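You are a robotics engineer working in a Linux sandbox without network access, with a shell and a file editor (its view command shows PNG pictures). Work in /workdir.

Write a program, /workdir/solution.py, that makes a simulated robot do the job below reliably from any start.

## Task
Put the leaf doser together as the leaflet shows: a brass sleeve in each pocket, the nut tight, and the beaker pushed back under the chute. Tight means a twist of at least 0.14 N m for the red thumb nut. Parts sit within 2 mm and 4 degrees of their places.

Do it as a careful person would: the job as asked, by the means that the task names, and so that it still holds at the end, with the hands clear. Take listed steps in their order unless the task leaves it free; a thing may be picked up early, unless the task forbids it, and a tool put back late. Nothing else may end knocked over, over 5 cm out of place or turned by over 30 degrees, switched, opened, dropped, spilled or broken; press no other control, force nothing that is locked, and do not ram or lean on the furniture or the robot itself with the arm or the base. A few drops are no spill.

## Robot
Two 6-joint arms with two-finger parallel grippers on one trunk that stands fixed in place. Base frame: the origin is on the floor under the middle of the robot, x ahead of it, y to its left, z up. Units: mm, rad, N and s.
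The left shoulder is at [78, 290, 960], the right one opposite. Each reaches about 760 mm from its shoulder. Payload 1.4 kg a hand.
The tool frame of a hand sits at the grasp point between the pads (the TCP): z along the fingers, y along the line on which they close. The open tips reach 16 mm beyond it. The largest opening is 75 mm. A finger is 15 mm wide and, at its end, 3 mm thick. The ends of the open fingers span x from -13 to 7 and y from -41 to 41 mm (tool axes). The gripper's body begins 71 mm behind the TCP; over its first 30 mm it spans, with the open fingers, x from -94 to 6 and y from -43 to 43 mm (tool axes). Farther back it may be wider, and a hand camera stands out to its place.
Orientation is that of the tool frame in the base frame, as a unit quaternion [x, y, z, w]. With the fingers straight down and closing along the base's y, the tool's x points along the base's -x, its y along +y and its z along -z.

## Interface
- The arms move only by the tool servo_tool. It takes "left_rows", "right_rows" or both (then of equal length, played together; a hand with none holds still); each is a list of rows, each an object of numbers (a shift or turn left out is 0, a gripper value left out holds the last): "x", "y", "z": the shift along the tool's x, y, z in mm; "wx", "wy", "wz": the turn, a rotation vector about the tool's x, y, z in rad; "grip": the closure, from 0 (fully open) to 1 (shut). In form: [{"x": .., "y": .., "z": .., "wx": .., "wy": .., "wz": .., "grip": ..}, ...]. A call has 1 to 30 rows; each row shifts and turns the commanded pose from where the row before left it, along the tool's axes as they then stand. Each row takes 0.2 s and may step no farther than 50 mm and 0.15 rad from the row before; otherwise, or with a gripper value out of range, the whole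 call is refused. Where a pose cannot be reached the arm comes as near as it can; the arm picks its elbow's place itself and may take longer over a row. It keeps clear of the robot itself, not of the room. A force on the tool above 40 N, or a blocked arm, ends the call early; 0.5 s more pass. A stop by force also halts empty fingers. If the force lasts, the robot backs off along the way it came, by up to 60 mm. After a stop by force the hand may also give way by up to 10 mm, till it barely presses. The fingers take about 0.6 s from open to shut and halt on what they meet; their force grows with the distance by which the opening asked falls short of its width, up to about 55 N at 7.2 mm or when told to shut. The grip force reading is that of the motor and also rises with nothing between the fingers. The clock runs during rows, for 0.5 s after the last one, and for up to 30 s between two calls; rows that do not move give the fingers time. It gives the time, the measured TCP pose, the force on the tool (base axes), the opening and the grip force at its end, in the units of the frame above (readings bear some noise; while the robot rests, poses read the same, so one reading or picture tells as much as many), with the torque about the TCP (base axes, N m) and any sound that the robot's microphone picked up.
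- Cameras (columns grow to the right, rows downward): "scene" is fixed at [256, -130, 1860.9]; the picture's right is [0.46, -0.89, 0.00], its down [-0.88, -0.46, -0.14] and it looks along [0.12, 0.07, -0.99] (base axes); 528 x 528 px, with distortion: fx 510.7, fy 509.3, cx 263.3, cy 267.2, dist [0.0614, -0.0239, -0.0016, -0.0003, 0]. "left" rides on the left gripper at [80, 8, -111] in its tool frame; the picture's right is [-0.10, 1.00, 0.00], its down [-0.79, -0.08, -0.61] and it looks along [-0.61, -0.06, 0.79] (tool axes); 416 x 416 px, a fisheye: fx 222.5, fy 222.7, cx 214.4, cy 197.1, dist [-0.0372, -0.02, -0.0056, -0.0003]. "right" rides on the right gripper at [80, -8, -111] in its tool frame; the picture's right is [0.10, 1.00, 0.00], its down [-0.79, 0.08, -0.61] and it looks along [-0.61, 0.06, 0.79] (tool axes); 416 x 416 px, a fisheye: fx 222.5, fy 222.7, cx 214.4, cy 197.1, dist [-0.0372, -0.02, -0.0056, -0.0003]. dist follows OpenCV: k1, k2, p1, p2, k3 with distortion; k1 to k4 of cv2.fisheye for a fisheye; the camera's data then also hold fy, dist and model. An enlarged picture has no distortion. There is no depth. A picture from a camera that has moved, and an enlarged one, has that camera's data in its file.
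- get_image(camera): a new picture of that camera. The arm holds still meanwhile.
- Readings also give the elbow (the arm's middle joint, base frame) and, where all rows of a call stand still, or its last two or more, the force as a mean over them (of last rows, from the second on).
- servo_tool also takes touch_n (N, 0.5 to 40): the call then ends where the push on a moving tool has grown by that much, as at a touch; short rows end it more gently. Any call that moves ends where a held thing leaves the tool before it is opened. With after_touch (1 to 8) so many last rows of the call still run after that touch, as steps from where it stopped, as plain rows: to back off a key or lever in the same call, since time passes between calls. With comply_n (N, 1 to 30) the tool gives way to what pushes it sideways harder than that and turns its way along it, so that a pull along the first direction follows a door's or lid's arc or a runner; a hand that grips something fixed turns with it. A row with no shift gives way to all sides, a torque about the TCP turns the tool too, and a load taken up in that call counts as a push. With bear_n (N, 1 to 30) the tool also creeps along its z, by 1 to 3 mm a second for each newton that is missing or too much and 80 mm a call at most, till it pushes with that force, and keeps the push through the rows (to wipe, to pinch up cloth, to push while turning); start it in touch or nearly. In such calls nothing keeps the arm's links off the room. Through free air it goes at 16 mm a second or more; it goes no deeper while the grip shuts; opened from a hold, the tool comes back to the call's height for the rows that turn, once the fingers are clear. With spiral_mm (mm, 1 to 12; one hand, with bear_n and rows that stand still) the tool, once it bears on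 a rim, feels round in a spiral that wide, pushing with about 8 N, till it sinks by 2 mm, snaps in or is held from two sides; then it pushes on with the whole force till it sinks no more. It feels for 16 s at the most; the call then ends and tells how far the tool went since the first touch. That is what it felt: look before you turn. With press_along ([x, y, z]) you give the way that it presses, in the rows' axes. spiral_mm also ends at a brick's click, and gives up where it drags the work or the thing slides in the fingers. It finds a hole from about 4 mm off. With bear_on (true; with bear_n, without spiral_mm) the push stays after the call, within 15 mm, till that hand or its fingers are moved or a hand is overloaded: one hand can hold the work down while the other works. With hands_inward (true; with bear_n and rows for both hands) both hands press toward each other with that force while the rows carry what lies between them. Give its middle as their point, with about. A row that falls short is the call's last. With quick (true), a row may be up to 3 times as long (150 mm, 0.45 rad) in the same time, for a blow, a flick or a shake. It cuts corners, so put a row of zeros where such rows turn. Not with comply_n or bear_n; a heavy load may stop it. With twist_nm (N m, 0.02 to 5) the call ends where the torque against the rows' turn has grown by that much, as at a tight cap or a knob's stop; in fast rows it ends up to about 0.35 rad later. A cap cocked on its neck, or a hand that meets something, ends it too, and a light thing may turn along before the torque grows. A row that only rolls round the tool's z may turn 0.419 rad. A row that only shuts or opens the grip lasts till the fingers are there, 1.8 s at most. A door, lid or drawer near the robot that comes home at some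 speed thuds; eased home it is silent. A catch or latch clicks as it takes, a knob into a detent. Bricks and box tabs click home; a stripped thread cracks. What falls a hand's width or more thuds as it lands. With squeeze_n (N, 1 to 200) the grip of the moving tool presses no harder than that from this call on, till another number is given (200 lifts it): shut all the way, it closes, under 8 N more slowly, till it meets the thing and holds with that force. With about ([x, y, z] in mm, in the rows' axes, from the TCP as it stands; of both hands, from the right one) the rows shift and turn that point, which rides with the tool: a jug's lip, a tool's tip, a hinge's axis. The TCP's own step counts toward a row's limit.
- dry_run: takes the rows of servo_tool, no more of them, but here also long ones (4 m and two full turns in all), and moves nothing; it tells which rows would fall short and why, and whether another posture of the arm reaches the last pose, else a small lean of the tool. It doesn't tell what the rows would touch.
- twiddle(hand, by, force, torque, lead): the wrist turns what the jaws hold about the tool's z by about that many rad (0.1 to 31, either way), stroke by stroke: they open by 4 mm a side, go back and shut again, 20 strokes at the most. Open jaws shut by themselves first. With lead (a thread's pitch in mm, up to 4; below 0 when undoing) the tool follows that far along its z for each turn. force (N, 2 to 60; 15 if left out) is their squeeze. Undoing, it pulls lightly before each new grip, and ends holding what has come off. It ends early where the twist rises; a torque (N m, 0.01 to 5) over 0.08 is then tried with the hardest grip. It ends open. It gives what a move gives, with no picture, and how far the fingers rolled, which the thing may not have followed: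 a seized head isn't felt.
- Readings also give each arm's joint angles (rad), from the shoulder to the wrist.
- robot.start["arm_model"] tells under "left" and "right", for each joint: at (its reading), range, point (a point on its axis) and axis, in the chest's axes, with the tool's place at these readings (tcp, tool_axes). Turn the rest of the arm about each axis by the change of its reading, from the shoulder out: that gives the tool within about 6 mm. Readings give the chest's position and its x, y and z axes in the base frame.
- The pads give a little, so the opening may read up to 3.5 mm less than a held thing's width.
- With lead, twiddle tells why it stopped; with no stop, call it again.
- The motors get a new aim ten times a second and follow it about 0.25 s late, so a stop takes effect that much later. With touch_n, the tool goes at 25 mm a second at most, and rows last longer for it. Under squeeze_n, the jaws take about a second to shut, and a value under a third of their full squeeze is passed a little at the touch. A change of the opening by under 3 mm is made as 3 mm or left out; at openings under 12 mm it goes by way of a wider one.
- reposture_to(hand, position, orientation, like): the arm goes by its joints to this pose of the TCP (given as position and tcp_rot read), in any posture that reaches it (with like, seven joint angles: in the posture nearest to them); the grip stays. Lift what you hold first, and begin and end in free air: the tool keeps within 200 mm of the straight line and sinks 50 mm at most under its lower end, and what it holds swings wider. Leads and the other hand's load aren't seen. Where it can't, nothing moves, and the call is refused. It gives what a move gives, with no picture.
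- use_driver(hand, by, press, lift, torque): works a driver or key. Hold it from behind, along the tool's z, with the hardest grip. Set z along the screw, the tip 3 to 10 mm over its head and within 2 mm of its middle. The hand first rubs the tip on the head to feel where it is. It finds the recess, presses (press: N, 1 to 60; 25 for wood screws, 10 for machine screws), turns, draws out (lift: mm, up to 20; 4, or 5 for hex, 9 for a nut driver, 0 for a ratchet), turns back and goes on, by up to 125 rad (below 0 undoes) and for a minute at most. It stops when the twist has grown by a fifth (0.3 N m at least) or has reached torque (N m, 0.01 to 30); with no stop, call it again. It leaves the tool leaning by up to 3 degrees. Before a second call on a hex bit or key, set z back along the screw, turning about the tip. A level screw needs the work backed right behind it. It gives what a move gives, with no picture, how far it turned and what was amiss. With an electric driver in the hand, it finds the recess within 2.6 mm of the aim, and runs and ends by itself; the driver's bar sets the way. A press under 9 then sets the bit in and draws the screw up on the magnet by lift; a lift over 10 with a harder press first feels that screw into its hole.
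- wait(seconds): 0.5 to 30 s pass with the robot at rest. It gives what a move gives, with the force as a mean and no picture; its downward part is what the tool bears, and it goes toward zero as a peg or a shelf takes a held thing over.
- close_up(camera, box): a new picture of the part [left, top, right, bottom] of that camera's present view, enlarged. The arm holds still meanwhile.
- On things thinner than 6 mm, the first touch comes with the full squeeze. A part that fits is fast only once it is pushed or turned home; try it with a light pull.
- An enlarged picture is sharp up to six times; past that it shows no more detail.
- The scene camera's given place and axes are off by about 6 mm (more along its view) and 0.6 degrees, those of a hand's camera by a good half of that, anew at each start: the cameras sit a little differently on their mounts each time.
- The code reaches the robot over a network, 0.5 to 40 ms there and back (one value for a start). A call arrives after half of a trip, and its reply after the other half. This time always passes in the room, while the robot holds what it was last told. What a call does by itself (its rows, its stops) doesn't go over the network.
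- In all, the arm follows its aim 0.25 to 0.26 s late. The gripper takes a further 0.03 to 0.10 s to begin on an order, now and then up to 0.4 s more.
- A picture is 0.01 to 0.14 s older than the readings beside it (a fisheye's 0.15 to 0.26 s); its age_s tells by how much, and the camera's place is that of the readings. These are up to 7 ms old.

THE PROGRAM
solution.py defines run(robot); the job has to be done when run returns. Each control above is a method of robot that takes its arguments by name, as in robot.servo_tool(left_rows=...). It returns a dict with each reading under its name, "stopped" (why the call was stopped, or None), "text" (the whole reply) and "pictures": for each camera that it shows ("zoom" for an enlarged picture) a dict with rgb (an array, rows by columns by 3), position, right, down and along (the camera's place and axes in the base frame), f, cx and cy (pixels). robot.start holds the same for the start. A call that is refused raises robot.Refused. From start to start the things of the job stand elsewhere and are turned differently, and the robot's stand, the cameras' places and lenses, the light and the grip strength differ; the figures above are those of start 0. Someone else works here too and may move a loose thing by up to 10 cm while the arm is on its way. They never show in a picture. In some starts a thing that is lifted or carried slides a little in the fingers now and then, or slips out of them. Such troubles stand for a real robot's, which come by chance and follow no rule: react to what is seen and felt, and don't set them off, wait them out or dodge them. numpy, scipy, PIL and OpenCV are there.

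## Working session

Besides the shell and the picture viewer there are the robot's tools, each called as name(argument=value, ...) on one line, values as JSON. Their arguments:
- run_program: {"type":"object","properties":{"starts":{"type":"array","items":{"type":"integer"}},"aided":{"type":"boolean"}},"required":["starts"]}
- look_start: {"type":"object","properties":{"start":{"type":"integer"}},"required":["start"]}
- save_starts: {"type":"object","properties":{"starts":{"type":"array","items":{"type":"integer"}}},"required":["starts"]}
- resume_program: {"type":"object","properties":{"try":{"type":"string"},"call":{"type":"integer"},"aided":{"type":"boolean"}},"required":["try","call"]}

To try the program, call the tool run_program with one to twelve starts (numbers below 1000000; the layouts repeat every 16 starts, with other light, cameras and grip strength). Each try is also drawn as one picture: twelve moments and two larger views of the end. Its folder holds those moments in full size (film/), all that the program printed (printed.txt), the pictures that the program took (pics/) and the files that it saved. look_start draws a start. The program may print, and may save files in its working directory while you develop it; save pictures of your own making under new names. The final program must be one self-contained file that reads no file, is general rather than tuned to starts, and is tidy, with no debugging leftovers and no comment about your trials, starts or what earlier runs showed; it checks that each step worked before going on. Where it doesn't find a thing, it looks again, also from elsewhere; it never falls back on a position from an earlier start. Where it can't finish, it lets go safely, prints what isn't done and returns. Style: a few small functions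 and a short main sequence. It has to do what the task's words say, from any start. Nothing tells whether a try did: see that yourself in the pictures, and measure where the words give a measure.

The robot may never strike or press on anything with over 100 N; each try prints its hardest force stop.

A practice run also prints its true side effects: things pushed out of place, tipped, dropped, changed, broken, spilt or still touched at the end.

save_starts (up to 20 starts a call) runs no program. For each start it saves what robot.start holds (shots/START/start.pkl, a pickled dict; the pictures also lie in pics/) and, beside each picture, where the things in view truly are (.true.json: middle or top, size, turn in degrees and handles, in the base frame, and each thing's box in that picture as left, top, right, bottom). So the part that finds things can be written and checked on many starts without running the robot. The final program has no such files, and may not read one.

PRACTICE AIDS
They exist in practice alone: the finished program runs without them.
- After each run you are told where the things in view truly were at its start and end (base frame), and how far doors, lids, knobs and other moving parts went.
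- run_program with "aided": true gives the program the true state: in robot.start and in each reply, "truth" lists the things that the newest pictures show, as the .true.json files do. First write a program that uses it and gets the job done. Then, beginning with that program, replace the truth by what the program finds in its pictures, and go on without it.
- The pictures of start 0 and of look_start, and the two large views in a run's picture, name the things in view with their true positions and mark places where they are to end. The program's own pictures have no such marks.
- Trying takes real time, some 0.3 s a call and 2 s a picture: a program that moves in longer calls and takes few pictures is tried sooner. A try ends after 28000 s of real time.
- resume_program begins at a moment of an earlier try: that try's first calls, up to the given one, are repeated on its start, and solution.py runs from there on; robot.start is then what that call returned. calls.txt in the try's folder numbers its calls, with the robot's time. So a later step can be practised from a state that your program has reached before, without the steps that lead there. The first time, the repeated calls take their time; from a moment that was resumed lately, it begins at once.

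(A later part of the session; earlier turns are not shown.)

```bash
cd /workdir; cat src/c_vision.py; cat dev/kin_sim.py
```

```text
# ------------------------------------------------------------------ vision

RANDOM = np.random.default_rng(0)


def camera_pose(picture):
    T = shift(*picture['position'])
    T[:3, :3] = Rotation.from_matrix(np.c_[picture['right'], picture['down'], picture['along']]).as_matrix()
    return T


def raw_pixels(lens, points):
    """Where points in a camera's frame lie in its plain, distorted picture."""
    K = np.array([[lens['f'], 0, lens['cx']], [0, lens['fy'], lens['cy']], [0, 0, 1.]])
    model = cv2.fisheye if lens['model'] == 'fisheye' else cv2
    points = np.c_[points[:, :2], points[:, Z].clip(1)]
    return model.projectPoints(points[None], np.zeros(3), np.zeros(3), K, np.array(lens['dist'], float))[0].reshape(-1, 2)


class View:
    """An enlarged picture and its gradients."""

    def __init__(self, picture):
        self.rgb, self.f, self.centre = picture['rgb'], picture['f'], np.array([picture['cx'], picture['cy']])
        self.size = np.array(self.rgb.shape[1::-1])
        red, green, blue = cv2.split(cv2.GaussianBlur(np.sqrt(self.rgb.astype(np.float32) / 255 + 0.02), (0, 0), 1))
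        channels = np.dstack([(red + green + blue) / 3, 1.5 * (red - green), 0.6 * (red + green) - 1.2 * blue])
        self.gx, self.gy = (cv2.Sobel(channels, cv2.CV_32F, dx, 1 - dx, scale=1 / 8) for dx in (1, 0))
        self.maps = {}

    def pixels(self, points):
        return self.f * points[:, :2] / points[:, 2:].clip(1) + self.centre

    def shows(self, points):
        u = self.pixels(points)
        return (points[:, Z] > 15) & (u > 3).all(1) & (u < self.size - 4).all(1)

    def edge_maps(self, cell):
        """Coarse maps of edge strength, one for each of twelve directions."""
        if cell not in self.maps:
            xx, xy, yy = ((a * b).sum(2) for a, b in ((self.gx, self.gx), (self.gx, self.gy), (self.gy, self.gy)))
            maps = []
            for c, s in zip(np.cos(angles(24)[:12]).tolist(), np.sin(angles(24)[:12]).tolist()):
                across = abs(c * c * xx + 2 * c * s * xy + s * s * yy)
                strength = (np.sqrt(across) - 2 * np.sqrt(abs(xx + yy - across)) - 0.002).clip(0)
                strength = cv2.dilate(strength / (strength + 0.008), np.ones((cell | 1, cell | 1), np.uint8))
                maps.append(cv2.GaussianBlur(strength, (0, 0), 0.6 * cell)[::cell, ::cell])
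            self.maps[cell] = np.array(maps) - 0.7 * cv2.GaussianBlur(np.mean(maps, 0), (0, 0), 3)
        return self.maps[cell]

    def peaks(self, u, normals, span):
        """Offsets and strengths of the four best edges along each normal."""
        offsets = np.arange(-span, span + .1, 0.5)
        at = (u[:, None] + normals[:, None] * offsets[:, None]).astype(np.float32)
        gx, gy = (cv2.remap(g, at, None, cv2.INTER_LINEAR) for g in (self.gx, self.gy))
        nx, ny = normals.T[..., None, None]
        across, along = norm(gx * nx + gy * ny, axis=2), norm(gx * ny - gy * nx, axis=2)
        a, b, c = across[:, :-2], across[:, 1:-1], across[:, 2:]
        strength = (b - 1.5 * along[:, 1:-1] - 0.002).clip(0) * ((b > a) & (b >= c))
        exact = offsets[1:-1] + np.clip(0.25 * (a - c) / np.minimum(a - 2 * b + c, -1e-9), -1, 1)
        best = np.argsort(-strength, 1)[:, :4]
        exact, strength = np.take_along_axis(exact, best, 1), np.take_along_axis(strength, best, 1)
        return exact, strength / (strength + 0.01)


def mosaic(whole, tiles):
    """One picture, as sharp as the tiles, of the part of the whole picture that they cover."""
    f = np.median([tile['f'] for tile in tiles])
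    boxes = np.array([(np.array([(0, 0), tile['rgb'].shape[1::-1]]) - (tile['cx'], tile['cy'])) * f / tile['f']
                      for tile in tiles])
    centre, size = -boxes.min((0, 1)), tuple(np.ptp(boxes, axis=(0, 1)).astype(int))

    def warp(picture, image):
        k = f / picture['f']
        return cv2.warpAffine(image.astype(np.float32), np.c_[k * np.eye(2), centre - k * np.array(
            [picture['cx'], picture['cy']])], size, borderValue=0)
    rgb = warp(whole, whole['rgb'])
    for tile in tiles:
        part, covered = warp(tile, tile['rgb']), warp(tile, np.ones(tile['rgb'].shape[:2])) > 0.999
        rgb[covered] = part[covered] * np.median((rgb[covered][::9] + 1) / (part[covered][::9] + 1))
    return dict(rgb=rgb, f=f, cx=centre[X], cy=centre[Y])


def outline(view, shape, C, covers=(), most=400):
    """The edge samples that show of a shape at pose C in the camera: points, pixels, normals."""
    points, tangents = shape.edges(inv(C)[:3, 3])
    k = np.flatnonzero(view.shows(carry(C, points)))
    k = k[::len(k) // (2 * most) + 1]
    for other, T in [(shape, C), *covers]:
        k = k[~other.hides(carry(inv(T) @ C, points[k]), inv(T)[:3, 3])]
    u = view.pixels(carry(C, points[k]))
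    along = view.pixels(carry(C, points[k] + 0.1 * tangents[k])) - u
    length = norm(along, axis=1) + 1e-9
    even = np.flatnonzero(np.diff(np.floor(np.cumsum(np.minimum(1, length * 12 * C[Z, 3] / view.f))), prepend=0))
    even = even[np.unique(u[even] // 2.5 @ (1, 4096), return_index=True)[1]]
    return points[k][even], u[even], (along[:, ::-1] * (-1, 1) / length[:, None])[even]


def agreement(view, shape, C, covers):
    """The share of the outline that the picture bears out, with weight on its weakest direction."""
    _, u, normals = outline(view, shape, C, covers)
    if len(u) < 10:
        return 0
    offsets, strengths = view.peaks(u, normals, 3)
    support = (strengths * np.exp(-0.5 * (offsets / 1.2) ** 2)).max(1)
    ways = (normals @ [np.cos(angles(16)[:8]), np.sin(angles(16)[:8])]) ** 4
    return (support.sum() / (len(u) + 10) + (support @ ways / (ways.sum(0) + 4)).min()) / 2


def skin_pixels(view, shape, C, covers=(), most=60):
    points = carry(C, shape.skin[::len(shape.skin) // (2 * most) + 1])
    points = points[view.shows(points)]
    for other, T in [(shape, C), *covers]:
        points = points[~other.hides(carry(inv(T), points), inv(T)[:3, 3])]
    return view.pixels(points)


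def gather(maps, u, cell, half):
    """The sum of each map at its pixel, for all shifts of up to half cells."""
    total = np.zeros((2 * half + 1, 2 * half + 1), np.float32)
    for grid, (x, y) in zip(maps, (np.round(u / cell).astype(int) - half).tolist()):
        window = grid[max(y, 0):y + 2 * half + 1, max(x, 0):x + 2 * half + 1]
        total[max(-y, 0):, max(-x, 0):][:len(window), :window.shape[1]] += window
    return total


def slide(view, shape, C, reach, cell, covers=(), colour=None):
    """Shifts the outline by up to reach pixels: the best score, and the ray to the shape's middle there."""
    _, u, normals = outline(view, shape, C, covers, 160)
    half, maps = int(reach / cell) + 1, view.edge_maps(cell)
    ways = np.round(np.arctan2(normals[:, Y], normals[:, X]) / np.pi * 12).astype(int) % 12
    scores = gather([maps[way] for way in ways], u, cell, half) / (len(u) + 10)
    if colour is not None:
        u = skin_pixels(view, shape, C, covers, 30)
        scores *= np.minimum(1, 2 * gather([colour[::cell, ::cell]] * len(u), u, cell, half) / (len(u) + 1))
    ray = carry(C, shape.middle)[0]
    offset = np.array(np.unravel_index(scores.argmax(), scores.shape)[::-1]) - half
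    return scores.max(), ray + np.r_[offset * cell * ray[Z] / view.f, 0]


def refine(views, shape, C, prior, info, covers, stages=((12, 30), (6, 12), (4, 1))):
    """Draws a pose onto the edges near it: the pose, what the pictures tell of it, and its score."""
    for span, starts in stages:
        rows = []
        for view in views:
            points, u, normals = outline(view, shape, C, covers)
            if len(u) > 5:
                depth = carry(C, points)[:, 2:]
                pull = np.c_[normals * view.f, ((view.centre - u) * normals).sum(1)] / depth @ C[:3, :3]
                rows.append((np.c_[pull, np.cross(points, pull)], *view.peaks(u, normals, span)))
        if not rows:
            return C, 0 * info, 0
        J, offsets, strengths = (np.vstack(column) for column in zip(*rows))
        error, squares = between(prior, C), (J[:, :, None] * J[:, None]).reshape(-1, 36)
        x = RANDOM.normal(size=(starts, 6)) @ np.linalg.cholesky(inv(J.T @ J / len(J) * (7 / span) ** 2 + info)).T
        x[0] = 0
        for sigma in np.r_[np.geomspace(span / 4, 0.9, 7), [0.9] * 3]:
            support = strengths * np.exp(-0.5 * ((offsets - (x @ J.T)[..., None]) / sigma) ** 2)
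            weights = 1 / (support.sum(2) + 0.3) / (8 * sigma ** 2)
            H = (weights * support.sum(2) @ squares).reshape(-1, 6, 6)
            x = np.linalg.solve(H + info, (weights * (support * offsets).sum(2) @ J - info @ error)[..., None])[..., 0]
        scores = support.max(2).sum(1) / (len(J) + 10)
        best = np.argmax(scores - 0.004 * ((x + error) @ info * (x + error)).sum(1))
        C = C @ step(x[best])
    return C, H[best], scores[best]


def fit(views, shape, prior, doubt, covers=()):
    """The pose in the camera that suits the pictures and a prior with the covariance doubt."""
    info, root = inv(doubt), np.linalg.cholesky(doubt)
    guesses = [prior @ step(root @ x) for x in RANDOM.normal(size=(14, 6))]
    reach = 4 * np.std([views[0].pixels(carry(C, shape.middle))[0] for C in guesses], axis=0).max()
    starts = [prior]
    if reach > 12:
        slid = [(*slide(views[0], shape, C, min(reach, 200), 3 if reach < 70 else 5, covers), C)
                for C in [prior] + guesses]
        starts += [swing(carry(C, shape.middle)[0], ray) @ C for _, ray, C in sorted(slid, key=lambda s: -s[0])[:3]]
    fits = [refine(views, shape, C, prior, info, covers) for C in starts]
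    return max(fits, key=lambda one: one[2] - 0.004 * between(prior, one[0]) @ info @ between(prior, one[0]))
# kinematic stand-in: kin_sim.py layouts... ; seed via SEED, disturbance via MOVE
import sys,os,json,glob,pickle,time
exec(open('/workdir/dev/sol.py').read())
np.set_printoptions(precision=1,suppress=True,linewidth=200)
def say(*a): pass
def six(e): return e
rng=np.random.default_rng(int(os.environ.get('SEED',0))); MOVE=float(os.environ.get('MOVE',0)); V=os.environ.get('V')
class Fake:
    def __init__(s,start):
        s.start=start; s.n=0; s.t=0; s.q={n:READY*(SIDES[n],1,1,1,1,1) for n in SIDES}; s.gap={n:75 for n in SIDES}; s.T={n:links(SIDES[n],s.q[n])[-1] for n in SIDES}
        s.start=start|s.reply(None)
    def reply(s,stop):
        r={'stopped':stop and stop+AIM_RESET,'text':''}
        for n,side in SIDES.items():
            q=s.q[n]*(-side,1,1,1,side,-side)+(0,0,0,0,TURN/4,0); r[n+'_joint angles']=[q[0],q[1],0,*q[2:]]; r[n+'_finger_gap']=s.gap[n]; r[n+'_contact_force']=0
        return r
    def servo_tool(s,**k):
        n='left' if 'left_rows' in k else 'right'; s.n+=1; s.t+=.2*len(k[n+'_rows'])+.5
        for row in k[n+'_rows']:
            six=np.array([row[a] for a in ('x','y','z','wx','wy','wz')]); assert norm(six[:3])<=50 and norm(six[3:])<=.15,six
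            s.T[n]=s.T[n]@step(six); q=solve(SIDES[n],s.T[n])
            if not slack(q)>-.02: print('   !! row out of range',q)
            else: s.q[n]=q
            if 'grip' in row: s.gap[n]=75*(1-row['grip']) if row['grip']<1 else s.width
        return s.reply('torque' if 'twist_nm' in k and k.get('twist_nm') and len(k[n+'_rows'])>25 else None)
LAGS*=0; LAG_GROWTH*=0
Arm.look=lambda s,*a:None
Arm.measure=lambda s,*a:True
def mg(s,v,t): s.held.pose=s.tool@s.grasp
Arm.measure_grasp=mg
Arm.sight=lambda s,v:None
Bench.update=lambda s,sight,target=None:[target] if target else []
Cell.survey=lambda s:None
_nh=nut_height
def nut_height(arm,bench,guess): return max(guess-3,0)
_plan=plan; LOG=[]
def plan(arms,bench,part,seats):
    arm,hold,gap,stage=r=_plan(arms,bench,part,seats); arm.robot.width=gap-22
    LOG.append('%s%s%.0f%s'%(part.kind[:2],arm.name[0].upper(),np.degrees(np.arctan2(hold[0,2],-hold[2,2])) if part.kind not in('cover','wheel') else np.degrees(np.arccos(-hold[2,2])),'' if stage is None else '>(%.0f,%.0f,t%.0f)'%(*stage[:2,3],np.degrees(tilt(stage))))); return r
def world(n):
    T={}
    for f in glob.glob(f'/workdir/shots/{n}/pics/000_*.true.json'):
        for t in json.load(open(f))['things']: T[(t['name'],tuple(t['centre']))]=t
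    x0,y0=[(455,-10),(455,40),(455,90),(555,-10),(505,40),(555,-60),(505,40),(505,-60),(455,-60),(505,-60),(605,-60),(505,40),(505,40),(505,-10),(455,-60),(505,-60)][n]
    B=Bench(shift(x0+12.5,y0,740)); B.fixtures.append(Thing('leaflet',B.pose@shift(230,0,-10)))
    for t in T.values():
        kind=t['name'].split()[-1]
        if kind not in COUNTS: continue
        yaw=np.radians(t['yaw']+90); c=np.array(t['centre']); S=SHAPES[kind]
        if t['tilt']<3: P=shift(*c)@spin(Z,yaw)@shift(*-S.middle)
        else:
            Ps=[shift(*c)@spin(Z,a)@spin(Y,np.radians(t['tilt']))@spin(Z,yaw-a)@shift(*-S.middle) for a in rng.permutation(angles(72))]
            def bad(P):
                p=carry(P,S.points); return round(abs((p[:,2]-B.level(p)).min())/1.5)
            P=min(Ps,key=bad)
        B.parts.append(Thing(kind,P))
    return B
def disturb(B,part,lie):
    for _ in range(200):
        T=rests(part.kind); T=T[rng.integers(len(T))] if lie else shift(-part.middle[0],-part.middle[1],-part.points[:,2].min())@part.pose if tilt(part.pose)<.05 or tilt(part.pose)>1.1 else T[0]
        p=part.middle+np.r_[rng.uniform(-90,90,2),0]; new=Thing(part.kind,shift(*p[:2],B.level(p)[0])@T); P=new.points
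        if len(set(B.level(P)))==1 and B.level(p)[0] in (730,740) and all(o.distance(P).min()>3 for o in B.things(part) if o.kind not in TOPS): part.pose=new.pose; return
for n in map(int,sys.argv[1:]):
    R=Fake(pickle.load(open(f'/workdir/shots/{n}/start.pkl','rb'))); s0=pickle.load(open(f'/workdir/shots/{n}/start.pkl','rb'))
    R2=type('R',(),{'start':s0}); cell=Cell(R); cell.bench=B=world(n); LOG.clear(); t=time.process_time()
    for a in cell.arms: a.mount=Arm(R2,a.name,[]).mount; a.park([])
    if MOVE:
        for p in B.parts: disturb(B,p,rng.random()<MOVE-1)
    for kind in ['chute','wheel']+['sleeve']*5+['cover','nut','hopper','lid','beaker']:
        try:
            mount(cell,kind)
            if kind=='nut': tighten(cell.arms,B)
            if kind=='beaker': push_beaker(cell.arms,B)
        except Trouble as e:
            p=(B.loose(kind) or B.all(kind))[0]; print('  FAIL',kind,e,(inv(B.pose)@p.pose)[:3,3],p.pose[:3,2]); p.pose=(host_of(B,kind).pose@free_seats(B,kind))[0] if not p.mounted else p.pose; p.mounted=True
            for a in cell.arms: a.held=None
    for a in cell.arms: a.park(B.things())
    print(n,'calls',R.n,'cpu %.0f'%(time.process_time()-t),' '.join(LOG),flush=True)
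```

```bash
cd /workdir; ls runs | tail -12; for r in runs/028_*; do echo $r; grep 'NUT\|ARM' $r/log.txt | cut -c1-200 | tail -22; done
```

```text
024_start13
025_start1
025_start39
025_start4
025_start9
026_start1
026_start9
027_start10
028_start0
028_start2
028_start39
028_start5
runs/028_start0
195 NUT 19 h 2.73 tw 0.45 dyaw 0 hand -69  Mz -0.12 0.03 0.04 F [-1.1, -3.5, 0.0] gap 29.8 29.8 gf 26.4 lag -0.013 None [None, None] [ 1.  -0.2 24.4] []
200 NUT 20 h 2.55 tw 0.45 dyaw 82 hand -70  Mz -0.05 0.03 0.04 F [-0.6, -2.9, 0.4] gap 29.8 29.8 gf 26.5 lag -0.009 [467.0, -10.0, 914.0] [-91.0, -90.0] [ 0.4 -0.7 23.2] []
204 NUT 21 h 2.31 tw 0.45 dyaw 0 hand -70  Mz -0.07 0.05 0.0 F [-1.3, -3.8, 0.5] gap 29.0 29.0 gf 26.9 lag -0.012 None [None, None] [ 0.5 -0.4 23.7] []
208 NUT 22 h 2.07 tw 0.45 dyaw 0 hand -70  Mz -0.04 0.04 0.01 F [-1.5, -2.5, -0.3] gap 29.8 29.5 gf 27.7 lag -0.016 None [None, None] [ 0.9  0.  24.8] []
212 NUT 23 h 1.83 tw 0.45 dyaw 0 hand -69  Mz -0.06 0.07 0.04 F [-1.4, -2.3, 0.7] gap 29.8 29.8 gf 25.8 lag -0.016 None [None, None] [ 0.6 -0.1 23.7] []
217 NUT 24 h 1.57 tw 0.45 dyaw 82 hand -69  Mz -0.07 0.01 0.0 F [-3.4, -3.1, 0.7] gap 29.3 29.0 gf 26.1 lag -0.015 [467.0, -10.0, 913.0] [-91.0, -90.0] [ 0.3 -0.5 25.1] []
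221 NUT 25 h 1.33 tw 0.45 dyaw 0 hand -69  Mz -0.1 -0.01 0.0 F [-1.7, -2.9, 0.4] gap 29.5 29.5 gf 25.8 lag -0.013 None [None, None] [ 1.2 -1.2 24.5] []
226 NUT 26 h 1.04 tw 0.45 dyaw -137 hand -70  Mz -0.05 0.03 0.03 F [-2.5, -4.2, 1.4] gap 29.8 29.8 gf 26.5 lag -0.007 [467.0, -10.0, 912.0] [-91.0, -90.0] [ 0.6  0.2 25. ] []
231 NUT 27 h 0.69 tw 0.45 dyaw -71 hand -70  Mz -0.06 0.05 0.05 F [-2.2, -3.1, -0.3] gap 29.3 29.3 gf 27.3 lag -0.009 [467.0, -10.0, 912.0] [-91.0, -90.0] [ 0.   0.1 24.1] []
236 NUT 28 h 0.45 tw 0.45 dyaw -68 hand -69  Mz -0.08 0.02 0.03 F [-1.9, -2.7, 0.6] gap 29.5 29.3 gf 25.2 lag -0.015 [467.0, -10.0, 912.0] [-91.0, -90.0] [ 1.  -0.6 24.6] []
241 NUT 29 h 0.21 tw 0.2 dyaw -70 hand -69  Mz -0.04 0.03 0.04 F [-1.7, -3.5, 0.3] gap 29.5 29.5 gf 54.5 lag -0.018 [467.0, -10.0, 911.0] [-91.0, -90.0] [ 0.9 -0.2 24.6] []
246 NUT 30 h 0.10 tw 0.2 dyaw -71 hand -70  Mz 0.0 0.23 0.0 F [-1.7, -4.1, 1.3] gap 29.3 29.0 gf 55.0 lag -0.016 [467.0, -10.0, 911.0] [-91.0, -90.0] [ 0.7  0.1 24.5] []
251 NUT 31 h 0.09 tw 0.2 dyaw -6 hand -7 in row 5 ( Mz -0.27 -0.16 -0.02 F [-0.1, 0.1, 0.3] gap 29.0 28.8 gf 54.7 lag -0.000 [467.0, -10.0, 911.0] [-91.0, -90.0] [ 0.7 -0.4 27. ] []
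256 NUT 32 h 0.00 tw 0.3 dyaw -1 hand -10 in row 7 ( Mz -0.15 -0.09 -0.07 F [0.6, -0.1, -1.2] gap 29.5 28.8 gf 55.0 lag 0.000 [467.0, -10.0, 911.0] [-91.0, -90.0] [ 0.6 -0.9 24.6] []
261 NUT 33 h -0.01 tw 0.3 dyaw 1 hand -12 in row 8 ( Mz -0.07 -0.07 -0.02 F [2.1, 0.9, -2.0] gap 29.5 28.8 gf 55.7 lag -0.000 [467.0, -10.0, 911.0] [-91.0, -90.0] [-0.7  0.4 23.8] []
266 NUT 34 h 0.02 tw 0.3 dyaw -1 hand -69  Mz -0.22 0.18 0.02 F [-0.1, -3.3, 0.1] gap 29.5 28.8 gf 55.1 lag -0.013 [467.0, -10.0, 911.0] [-91.0, -90.0] [ 0.3 -0.2 24. ] []
271 NUT 35 h 0.12 tw 0.3 dyaw 0 hand -70  Mz -0.16 0.22 -0.01 F [0.6, -3.3, -0.5] gap 29.5 28.8 gf 51.7 lag -0.006 [467.0, -10.0, 911.0] [-91.0, -90.0] [-0.6  0.6 26. ] []
276 NUT 36 h 0.06 tw 0.45 dyaw 0 hand -69  Mz -0.2 0.27 0.06 F [0.1, -3.9, 0.3] gap 29.5 28.8 gf 55.3 lag -0.013 [467.0, -10.0, 911.0] [-91.0, -90.0] [ 0.3 -0.6 25. ] []
281 NUT 37 h 0.06 tw 0.45 dyaw 0 hand -70  Mz -0.21 0.34 0.0 F [0.5, -4.2, 0.3] gap 29.5 28.8 gf 52.2 lag -0.007 [467.0, -10.0, 911.0] [-91.0, -90.0] [ 0.4  0.6 25.1] []
286 NUT 38 h -0.01 tw 0.45 dyaw 0 hand -69  Mz -0.05 0.24 0.02 F [-0.9, -4.0, 0.5] gap 29.5 28.8 gf 54.7 lag -0.008 [467.0, -10.0, 911.0] [-91.0, -90.0] [-0.5 -0.6 24. ] []
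291 NUT 39 h -0.01 tw 0.7 dyaw 0 hand -68  Mz -0.04 0.14 0.0 F [-3.8, -4.5, 1.1] gap 29.5 28.6 gf 55.1 lag -0.028 [467.0, -10.0, 911.0] [-91.0, -90.0] [-0.5  0.4 24.7] []
296 NUT 40 h 0.02 tw 0.7 dyaw 0 hand -70  Mz -0.11 0.29 0.04 F [0.3, -4.3, -0.1] gap 29.5 28.8 gf 55.1 lag -0.005 [467.0, -10.0, 911.0] [-91.0, -90.0] [-0.3  0.4 24.2] []
runs/028_start2
247 NUT 19 h 2.59 tw 0.45 dyaw 0 hand -70  Mz 0.0 0.05 -0.01 F [-4.2, 1.6, 0.5] gap 29.6 29.6 gf 26.8 lag -0.010 None [None, None] [-0.   1.  23.5] []
252 NUT 20 h 2.35 tw 0.45 dyaw 81 hand -70  Mz -0.03 0.1 0.0 F [-3.5, 0.6, -0.8] gap 29.2 29.0 gf 27.4 lag -0.010 [467.0, 90.0, 914.0] [-92.0, -90.0] [-0.7  0.9 23.5] []
256 NUT 21 h 2.11 tw 0.45 dyaw 0 hand -70  Mz -0.03 0.08 -0.01 F [-3.6, 1.1, -0.9] gap 29.8 29.8 gf 26.4 lag -0.005 None [None, None] [-0.   1.1 23.7] []
260 NUT 22 h 1.87 tw 0.45 dyaw 0 hand -70  Mz -0.02 0.02 0.01 F [-3.6, -0.4, 0.6] gap 29.6 29.6 gf 27.2 lag -0.005 None [None, None] [ 0.8  1.5 23.4] []
264 NUT 23 h 1.63 tw 0.45 dyaw 0 hand -70  Mz -0.04 0.03 0.06 F [-3.5, -0.1, -1.5] gap 29.2 29.2 gf 26.3 lag -0.009 None [None, None] [ 0.3  1.1 23.2] []
269 NUT 24 h 1.33 tw 0.45 dyaw 79 hand -70  Mz -0.02 0.06 0.02 F [-4.4, -0.1, -0.5] gap 29.8 29.8 gf 27.2 lag -0.004 [467.0, 90.0, 913.0] [-92.0, -90.0] [ 0.3  0.5 23.9] []
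274 NUT 25 h 1.07 tw 0.45 dyaw -71 hand -70  Mz -0.01 0.03 0.04 F [-3.4, 0.4, -1.1] gap 29.6 29.6 gf 26.9 lag -0.006 [467.0, 90.0, 912.0] [-92.0, -90.0] [ 0.6  0.5 24.5] []
279 NUT 26 h 0.81 tw 0.45 dyaw -69 hand -70  Mz -0.07 0.02 0.06 F [-3.3, 0.8, -1.4] gap 29.2 29.2 gf 27.0 lag -0.011 [467.0, 90.0, 912.0] [-92.0, -90.0] [-0.6  1.1 24.2] []
284 NUT 27 h 0.62 tw 0.45 dyaw -69 hand -70  Mz -0.03 0.07 0.02 F [-5.1, 2.0, 0.1] gap 29.8 29.8 gf 26.9 lag -0.008 [467.0, 90.0, 912.0] [-92.0, -90.0] [-0.3  1.4 24.5] []
289 NUT 28 h 0.42 tw 0.45 dyaw -71 hand -70  Mz -0.03 0.09 0.04 F [-3.3, 0.7, -0.3] gap 29.6 29.6 gf 26.3 lag -0.012 [468.0, 90.0, 912.0] [-92.0, -90.0] [-0.5  1.5 24.1] []
294 NUT 29 h 0.42 tw 0.2 dyaw -6 hand -6 in row 4 ( Mz -0.04 0.0 -0.04 F [-0.1, 0.0, -0.8] gap 28.8 28.8 gf 56.2 lag 0.000 [468.0, 90.0, 912.0] [-92.0, -90.0] [-0.2  1.5 27.9] []
299 NUT 30 h 0.27 tw 0.2 dyaw -69 hand -69  Mz -0.03 0.04 0.03 F [-2.5, 0.2, -0.2] gap 29.2 29.2 gf 55.4 lag -0.027 [468.0, 90.0, 911.0] [-92.0, -90.0] [-0.2  2.3 25.4] []
304 NUT 31 h 0.13 tw 0.2 dyaw -31 hand -30 in row 13  Mz -0.03 -0.01 -0.02 F [-1.1, 0.5, 0.5] gap 29.6 29.6 gf 55.9 lag 0.000 [468.0, 90.0, 911.0] [-92.0, -90.0] [-0.2  1.3 26. ] []
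309 NUT 32 h 0.02 tw 0.3 dyaw -29 hand -30 in row 15  Mz -0.05 -0.03 -0.07 F [2.0, 0.7, -2.6] gap 29.4 29.6 gf 56.2 lag -0.000 [467.0, 90.0, 911.0] [-92.0, -90.0] [ 0.3  1.5 25.8] []
314 NUT 33 h 0.01 tw 0.3 dyaw -1 hand -1 in row 3 ( Mz -0.09 -0.15 -0.04 F [-0.7, 1.9, -2.5] gap 29.6 29.6 gf 56.0 lag -0.000 [467.0, 90.0, 911.0] [-92.0, -90.0] [-0.4  0.7 25.9] []
319 NUT 34 h -0.00 tw 0.3 dyaw 0 hand -2 in row 4 ( Mz -0.02 -0.15 -0.02 F [-1.3, 2.5, -1.8] gap 29.6 29.6 gf 55.9 lag -0.000 [467.0, 90.0, 911.0] [-92.0, -90.0] [ 0.3  0.7 25.9] []
324 NUT 35 h 0.03 tw 0.3 dyaw 0 hand -1 in row 3 ( Mz 0.0 -0.07 0.03 F [-2.3, 2.2, -2.6] gap 29.6 29.6 gf 56.2 lag -0.000 [467.0, 90.0, 911.0] [-92.0, -90.0] [-0.7  1.4 24.8] []
329 NUT 36 h -0.01 tw 0.45 dyaw 0 hand -19 in row 10  Mz -0.09 -0.07 0.03 F [2.7, -0.4, -1.9] gap 29.6 28.8 gf 51.8 lag 0.000 [467.0, 90.0, 911.0] [-92.0, -90.0] [ 0.3  0.9 25.2] []
334 NUT 37 h 0.03 tw 0.45 dyaw 0 hand -67  Mz 0.0 0.77 0.09 F [-2.9, -3.1, -0.4] gap 29.6 29.2 gf 56.2 lag -0.048 [467.0, 90.0, 911.0] [-92.0, -90.0] [-0.1  1.4 26.4] []
339 NUT 38 h 0.04 tw 0.45 dyaw 0 hand -67  Mz -0.14 0.71 0.07 F [-3.0, -2.7, -0.5] gap 29.6 29.2 gf 55.9 lag -0.047 [467.0, 90.0, 911.0] [-92.0, -90.0] [-0.3  0.4 24.9] []
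344 NUT 39 h 0.06 tw 0.7 dyaw 0 hand -67  Mz 0.0 0.74 0.07 F [-3.1, -2.8, -0.2] gap 29.6 29.2 gf 54.5 lag -0.047 [467.0, 90.0, 911.0] [-92.0, -90.0] [ 0.   1.  25.1] []
349 NUT 40 h 0.00 tw 0.7 dyaw -1 hand -67  Mz -0.2 0.7 0.07 F [-2.0, -3.0, -0.7] gap 29.6 29.2 gf 55.4 lag -0.047 [467.0, 90.0, 911.0] [-92.0, -90.0] [-0.8  0.9 25.4] []
runs/028_start39
165 NUT 12 h 4.53 tw 0.45 dyaw 83 hand -69  Mz -0.04 0.05 0.05 F [-2.0, -3.0, -0.2] gap 29.8 29.8 gf 28.3 lag -0.012 [517.0, -60.0, 916.0] [-91.0, -90.0] [-1.6 -0.  22.3] []
169 NUT 13 h 4.29 tw 0.45 dyaw 0 hand -69  Mz -0.04 0.08 -0.02 F [-4.5, -4.5, 0.4] gap 29.8 29.8 gf 29.1 lag -0.008 None [None, None] [-1.6  1.  22.1] []
173 NUT 14 h 4.05 tw 0.45 dyaw 0 hand -69  Mz -0.03 0.06 0.01 F [-2.9, -3.7, -0.1] gap 29.0 29.0 gf 29.2 lag -0.010 None [None, None] [-1.  -0.2 22.2] []
177 NUT 15 h 3.81 tw 0.45 dyaw 0 hand -69  Mz -0.05 0.05 0.06 F [-2.8, -2.6, 0.3] gap 29.6 29.6 gf 29.2 lag -0.016 None [None, None] [-0.9  0.9 22.5] []
182 NUT 16 h 3.45 tw 0.45 dyaw 83 hand -69  Mz -0.08 0.05 0.01 F [-2.6, -3.1, -0.2] gap 29.8 29.8 gf 29.2 lag -0.010 [517.0, -60.0, 915.0] [-91.0, -90.0] [-0.   0.1 23.8] []
186 NUT 17 h 3.21 tw 0.45 dyaw 0 hand -70  Mz 0.02 0.05 0.04 F [-1.8, -2.6, 0.4] gap 29.2 29.2 gf 28.4 lag -0.010 None [None, None] [-0.7  0.4 23. ] []
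190 NUT 18 h 2.97 tw 0.45 dyaw 0 hand -70  Mz -0.06 0.02 -0.01 F [-3.7, -3.2, 0.1] gap 29.6 29.6 gf 29.0 lag -0.002 None [None, None] [-1.3 -0.  20.4] []
194 NUT 19 h 2.73 tw 0.45 dyaw 0 hand -69  Mz -0.03 0.05 0.0 F [-3.1, -3.7, -0.5] gap 29.8 29.8 gf 29.4 lag -0.009 None [None, None] [-1.7 -0.9 21.7] []
199 NUT 20 h 2.53 tw 0.45 dyaw 79 hand -69  Mz -0.06 0.05 0.0 F [-4.1, -3.3, -0.8] gap 29.0 29.0 gf 30.0 lag -0.007 [517.0, -60.0, 914.0] [-91.0, -90.0] [-1.   0.  22.6] []
203 NUT 21 h 2.29 tw 0.45 dyaw 0 hand -69  Mz -0.06 0.01 0.02 F [-4.2, -3.5, -0.4] gap 29.6 29.5 gf 28.5 lag -0.008 None [None, None] [-0.2  0.4 22.2] []
207 NUT 22 h 2.05 tw 0.45 dyaw 0 hand -70  Mz -0.05 0.05 0.02 F [-3.7, -3.0, 0.8] gap 29.8 29.8 gf 25.7 lag -0.005 None [None, None] [-0.4  0.9 22.3] []
211 NUT 23 h 1.81 tw 0.45 dyaw 0 hand -70  Mz -0.02 0.06 0.0 F [-2.7, -3.6, 0.2] gap 29.2 29.2 gf 28.5 lag 0.001 None [None, None] [-0.5  0.4 22.8] []
216 NUT 24 h 1.53 tw 0.45 dyaw 80 hand -70  Mz -0.04 0.07 -0.01 F [-3.8, -3.7, -0.5] gap 29.6 29.6 gf 28.8 lag -0.002 [517.0, -60.0, 913.0] [-91.0, -90.0] [-1.   0.3 22. ] []
220 NUT 25 h 1.29 tw 0.45 dyaw 0 hand -70  Mz -0.06 0.03 -0.03 F [-3.5, -4.3, 0.1] gap 29.8 29.8 gf 25.6 lag 0.004 None [None, None] [-1.9 -0.4 22.1] []
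225 NUT 26 h 0.94 tw 0.45 dyaw -140 hand -69  Mz -0.04 0.09 0.0 F [-3.2, -2.3, -0.4] gap 29.2 29.2 gf 28.4 lag -0.009 [517.0, -60.0, 912.0] [-91.0, -90.0] [-0.5 -0.1 24. ] []
230 NUT 27 h 0.67 tw 0.45 dyaw -69 hand -69  Mz -0.08 0.01 0.02 F [-3.2, -2.4, 0.5] gap 29.6 29.6 gf 29.2 lag -0.005 [517.0, -60.0, 912.0] [-91.0, -90.0] [-1.   0.1 22.1] []
235 NUT 28 h 0.50 tw 0.45 dyaw -70 hand -69  Mz -0.05 0.1 0.01 F [-3.3, -4.0, -0.2] gap 29.8 29.8 gf 25.4 lag -0.003 [517.0, -60.0, 912.0] [-91.0, -90.0] [-0.8  0.3 22. ] []
240 NUT 29 h 0.43 tw 0.2 dyaw -13 hand -13 in row 7 ( Mz -0.06 0.01 -0.05 F [2.2, 0.4, -1.5] gap 28.8 28.8 gf 59.6 lag 0.000 [517.0, -60.0, 912.0] [-91.0, -90.0] [-0.8  1.7 23.2] []
245 NUT 30 h 0.25 tw 0.2 dyaw -69 hand -69  Mz -0.05 0.1 0.05 F [-2.3, -2.5, 0.1] gap 29.5 29.4 gf 60.2 lag -0.019 [517.0, -60.0, 911.0] [-91.0, -90.0] [-1.1  1.3 23. ] []
250 NUT 31 h 0.18 tw 0.2 dyaw -6 hand -5 in row 4 ( Mz -0.01 0.06 -0.05 F [1.1, -0.5, -1.9] gap 29.4 29.4 gf 60.1 lag -0.000 [517.0, -60.0, 911.0] [-91.0, -90.0] [-0.2  1.5 25.6] []
255 NUT 32 h 0.19 tw 0.3 dyaw -32 hand -32 in row 14  Mz -0.06 0.02 0.01 F [0.3, -0.3, 0.1] gap 28.8 28.8 gf 59.7 lag -0.000 [517.0, -60.0, 911.0] [-91.0, -90.0] [-0.7  1.4 21.7] []
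260 NUT 33 h 0.09 tw 0.3 dyaw -22 hand -21 in row 11  Mz -0.09 0.02 0.04 F [-1.1, -0.2, 0.9] gap 28.7 28.7 gf 59.5 lag 0.000 [517.0, -60.0, 911.0] [-91.0, -90.0] [-0.4 -0.  23.5] []
runs/028_start5
194 NUT 20 h 2.56 tw 0.45 dyaw 84 hand -70  Mz -0.01 0.1 0.02 F [-4.4, -2.5, 0.7] gap 29.5 29.5 gf 27.0 lag -0.013 [567.0, -60.0, 914.0] [-91.0, -90.0] [ 0.5 -1.5 23.5] []
198 NUT 21 h 2.32 tw 0.45 dyaw 0 hand -70  Mz -0.05 0.03 0.03 F [-3.5, -2.7, 1.3] gap 29.0 29.0 gf 28.1 lag -0.012 None [None, None] [ 1.4 -1.7 22.5] []
202 NUT 22 h 2.08 tw 0.45 dyaw 0 hand -70  Mz -0.01 0.06 -0.01 F [-4.7, -3.9, 0.7] gap 29.7 29.7 gf 28.3 lag -0.012 None [None, None] [ 0.1 -0.1 23. ] []
206 NUT 23 h 1.84 tw 0.45 dyaw 0 hand -70  Mz -0.03 0.03 0.0 F [-4.3, -2.9, 0.6] gap 29.7 29.7 gf 27.3 lag -0.014 None [None, None] [ 0.3 -0.1 21.4] []
211 NUT 24 h 1.59 tw 0.45 dyaw 83 hand -70  Mz -0.04 0.08 0.03 F [-4.0, -2.8, 0.5] gap 29.0 29.0 gf 28.3 lag -0.017 [567.0, -60.0, 913.0] [-91.0, -90.0] [ 0.5 -0.6 23.2] []
215 NUT 25 h 1.35 tw 0.45 dyaw 0 hand -70  Mz -0.02 0.06 0.01 F [-3.6, -3.2, 0.9] gap 29.5 29.5 gf 28.2 lag -0.013 None [None, None] [ 0.1 -0.1 22.6] []
220 NUT 26 h 1.11 tw 0.45 dyaw -138 hand -70  Mz -0.06 0.07 0.03 F [-4.8, -4.0, 0.1] gap 29.9 29.9 gf 28.3 lag -0.014 [567.0, -60.0, 912.0] [-91.0, -90.0] [-0.6  0.6 23.9] []
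225 NUT 27 h 0.89 tw 0.45 dyaw -70 hand -70  Mz 0.0 0.06 -0.03 F [-2.9, -3.3, 0.2] gap 29.3 29.2 gf 28.2 lag -0.013 [567.0, -60.0, 912.0] [-91.0, -90.0] [ 0.4 -0.1 23.8] []
230 NUT 28 h 0.61 tw 0.45 dyaw -69 hand -70  Mz -0.07 0.02 0.04 F [-3.3, -3.8, -0.2] gap 29.5 29.3 gf 27.1 lag -0.013 [567.0, -60.0, 912.0] [-91.0, -90.0] [-0.3  0.7 22.7] []
235 NUT 29 h 0.29 tw 0.45 dyaw -69 hand -70  Mz -0.03 0.04 0.02 F [-3.8, -2.8, 0.5] gap 29.9 29.9 gf 28.0 lag -0.016 [567.0, -60.0, 911.0] [-91.0, -90.0] [ 0.1  0.5 22.7] []
240 NUT 30 h 0.18 tw 0.2 dyaw -71 hand -70  Mz -0.04 0.19 0.05 F [-4.3, -3.1, 1.1] gap 29.2 29.0 gf 58.6 lag -0.021 [567.0, -60.0, 911.0] [-91.0, -90.0] [-0.1 -0.2 20.9] []
245 NUT 31 h 0.16 tw 0.2 dyaw -12 hand -15 in row 8 ( Mz -0.2 -0.1 0.03 F [1.0, 0.2, -1.9] gap 29.2 28.8 gf 58.1 lag -0.000 [567.0, -60.0, 911.0] [-91.0, -90.0] [-0.  -0.1 21.2] []
250 NUT 32 h 0.07 tw 0.2 dyaw 1 hand -16 in row 10  Mz 0.0 0.02 0.0 F [2.2, 1.9, -1.8] gap 29.5 28.8 gf 53.4 lag 0.000 [567.0, -60.0, 911.0] [-91.0, -90.0] [ 0.4 -0.9 23.2] []
255 NUT 33 h 0.09 tw 0.3 dyaw -1 hand -69  Mz -0.05 0.43 0.05 F [-6.4, -5.0, 1.9] gap 29.5 27.7 gf 48.1 lag -0.020 [567.0, -60.0, 911.0] [-91.0, -90.0] [-0.6 -0.9 22.1] []
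260 NUT 34 h 0.08 tw 0.3 dyaw 0 hand -68  Mz -0.06 0.49 0.06 F [-8.0, -5.3, 1.6] gap 29.5 27.5 gf 58.0 lag -0.029 [568.0, -60.0, 911.0] [-91.0, -90.0] [-0.2 -1.3 21.6] []
265 NUT 35 h 0.07 tw 0.3 dyaw 0 hand -69  Mz -0.12 0.44 0.05 F [-0.5, -3.5, 0.2] gap 29.5 29.2 gf 58.2 lag -0.013 [568.0, -60.0, 911.0] [-91.0, -90.0] [-0.1 -0.4 22. ] []
270 NUT 36 h 0.04 tw 0.3 dyaw 0 hand -68  Mz 0.01 0.52 0.07 F [-7.3, -5.2, 1.7] gap 29.5 27.7 gf 58.3 lag -0.028 [568.0, -60.0, 911.0] [-91.0, -90.0] [ 0.2 -0.6 22.8] []
275 NUT 37 h 0.11 tw 0.45 dyaw 0 hand -69  Mz -0.06 0.34 0.08 F [-3.1, -3.2, -0.3] gap 29.5 29.3 gf 57.7 lag -0.022 [568.0, -60.0, 911.0] [-91.0, -90.0] [-0.7 -0.3 21.8] []
280 NUT 38 h 0.12 tw 0.45 dyaw 0 hand -69  Mz -0.01 0.37 0.03 F [-2.5, -4.4, -0.8] gap 29.5 29.2 gf 57.8 lag -0.020 [568.0, -60.0, 911.0] [-91.0, -90.0] [ 0.1 -1.2 21.9] []
285 NUT 39 h 0.09 tw 0.45 dyaw 0 hand -68  Mz -0.02 0.46 0.04 F [-0.5, -4.9, 0.1] gap 29.5 29.3 gf 58.2 lag -0.026 [568.0, -60.0, 911.0] [-91.0, -90.0] [-0.5  0.1 22.8] []
290 NUT 40 h 0.12 tw 0.7 dyaw 0 hand -68  Mz -0.02 0.58 0.07 F [-0.2, -4.9, 0.1] gap 29.5 29.3 gf 57.5 lag -0.026 [568.0, -60.0, 911.0] [-91.0, -90.0] [ 0.1 -1.4 22.1] []
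295 NUT 41 h 0.08 tw 0.7 dyaw 0 hand -69  Mz -0.07 0.46 0.04 F [0.1, -3.6, 0.4] gap 29.5 29.3 gf 57.5 lag -0.017 [568.0, -60.0, 911.0] [-91.0, -90.0] [-0.4  0.3 23.2] []
```

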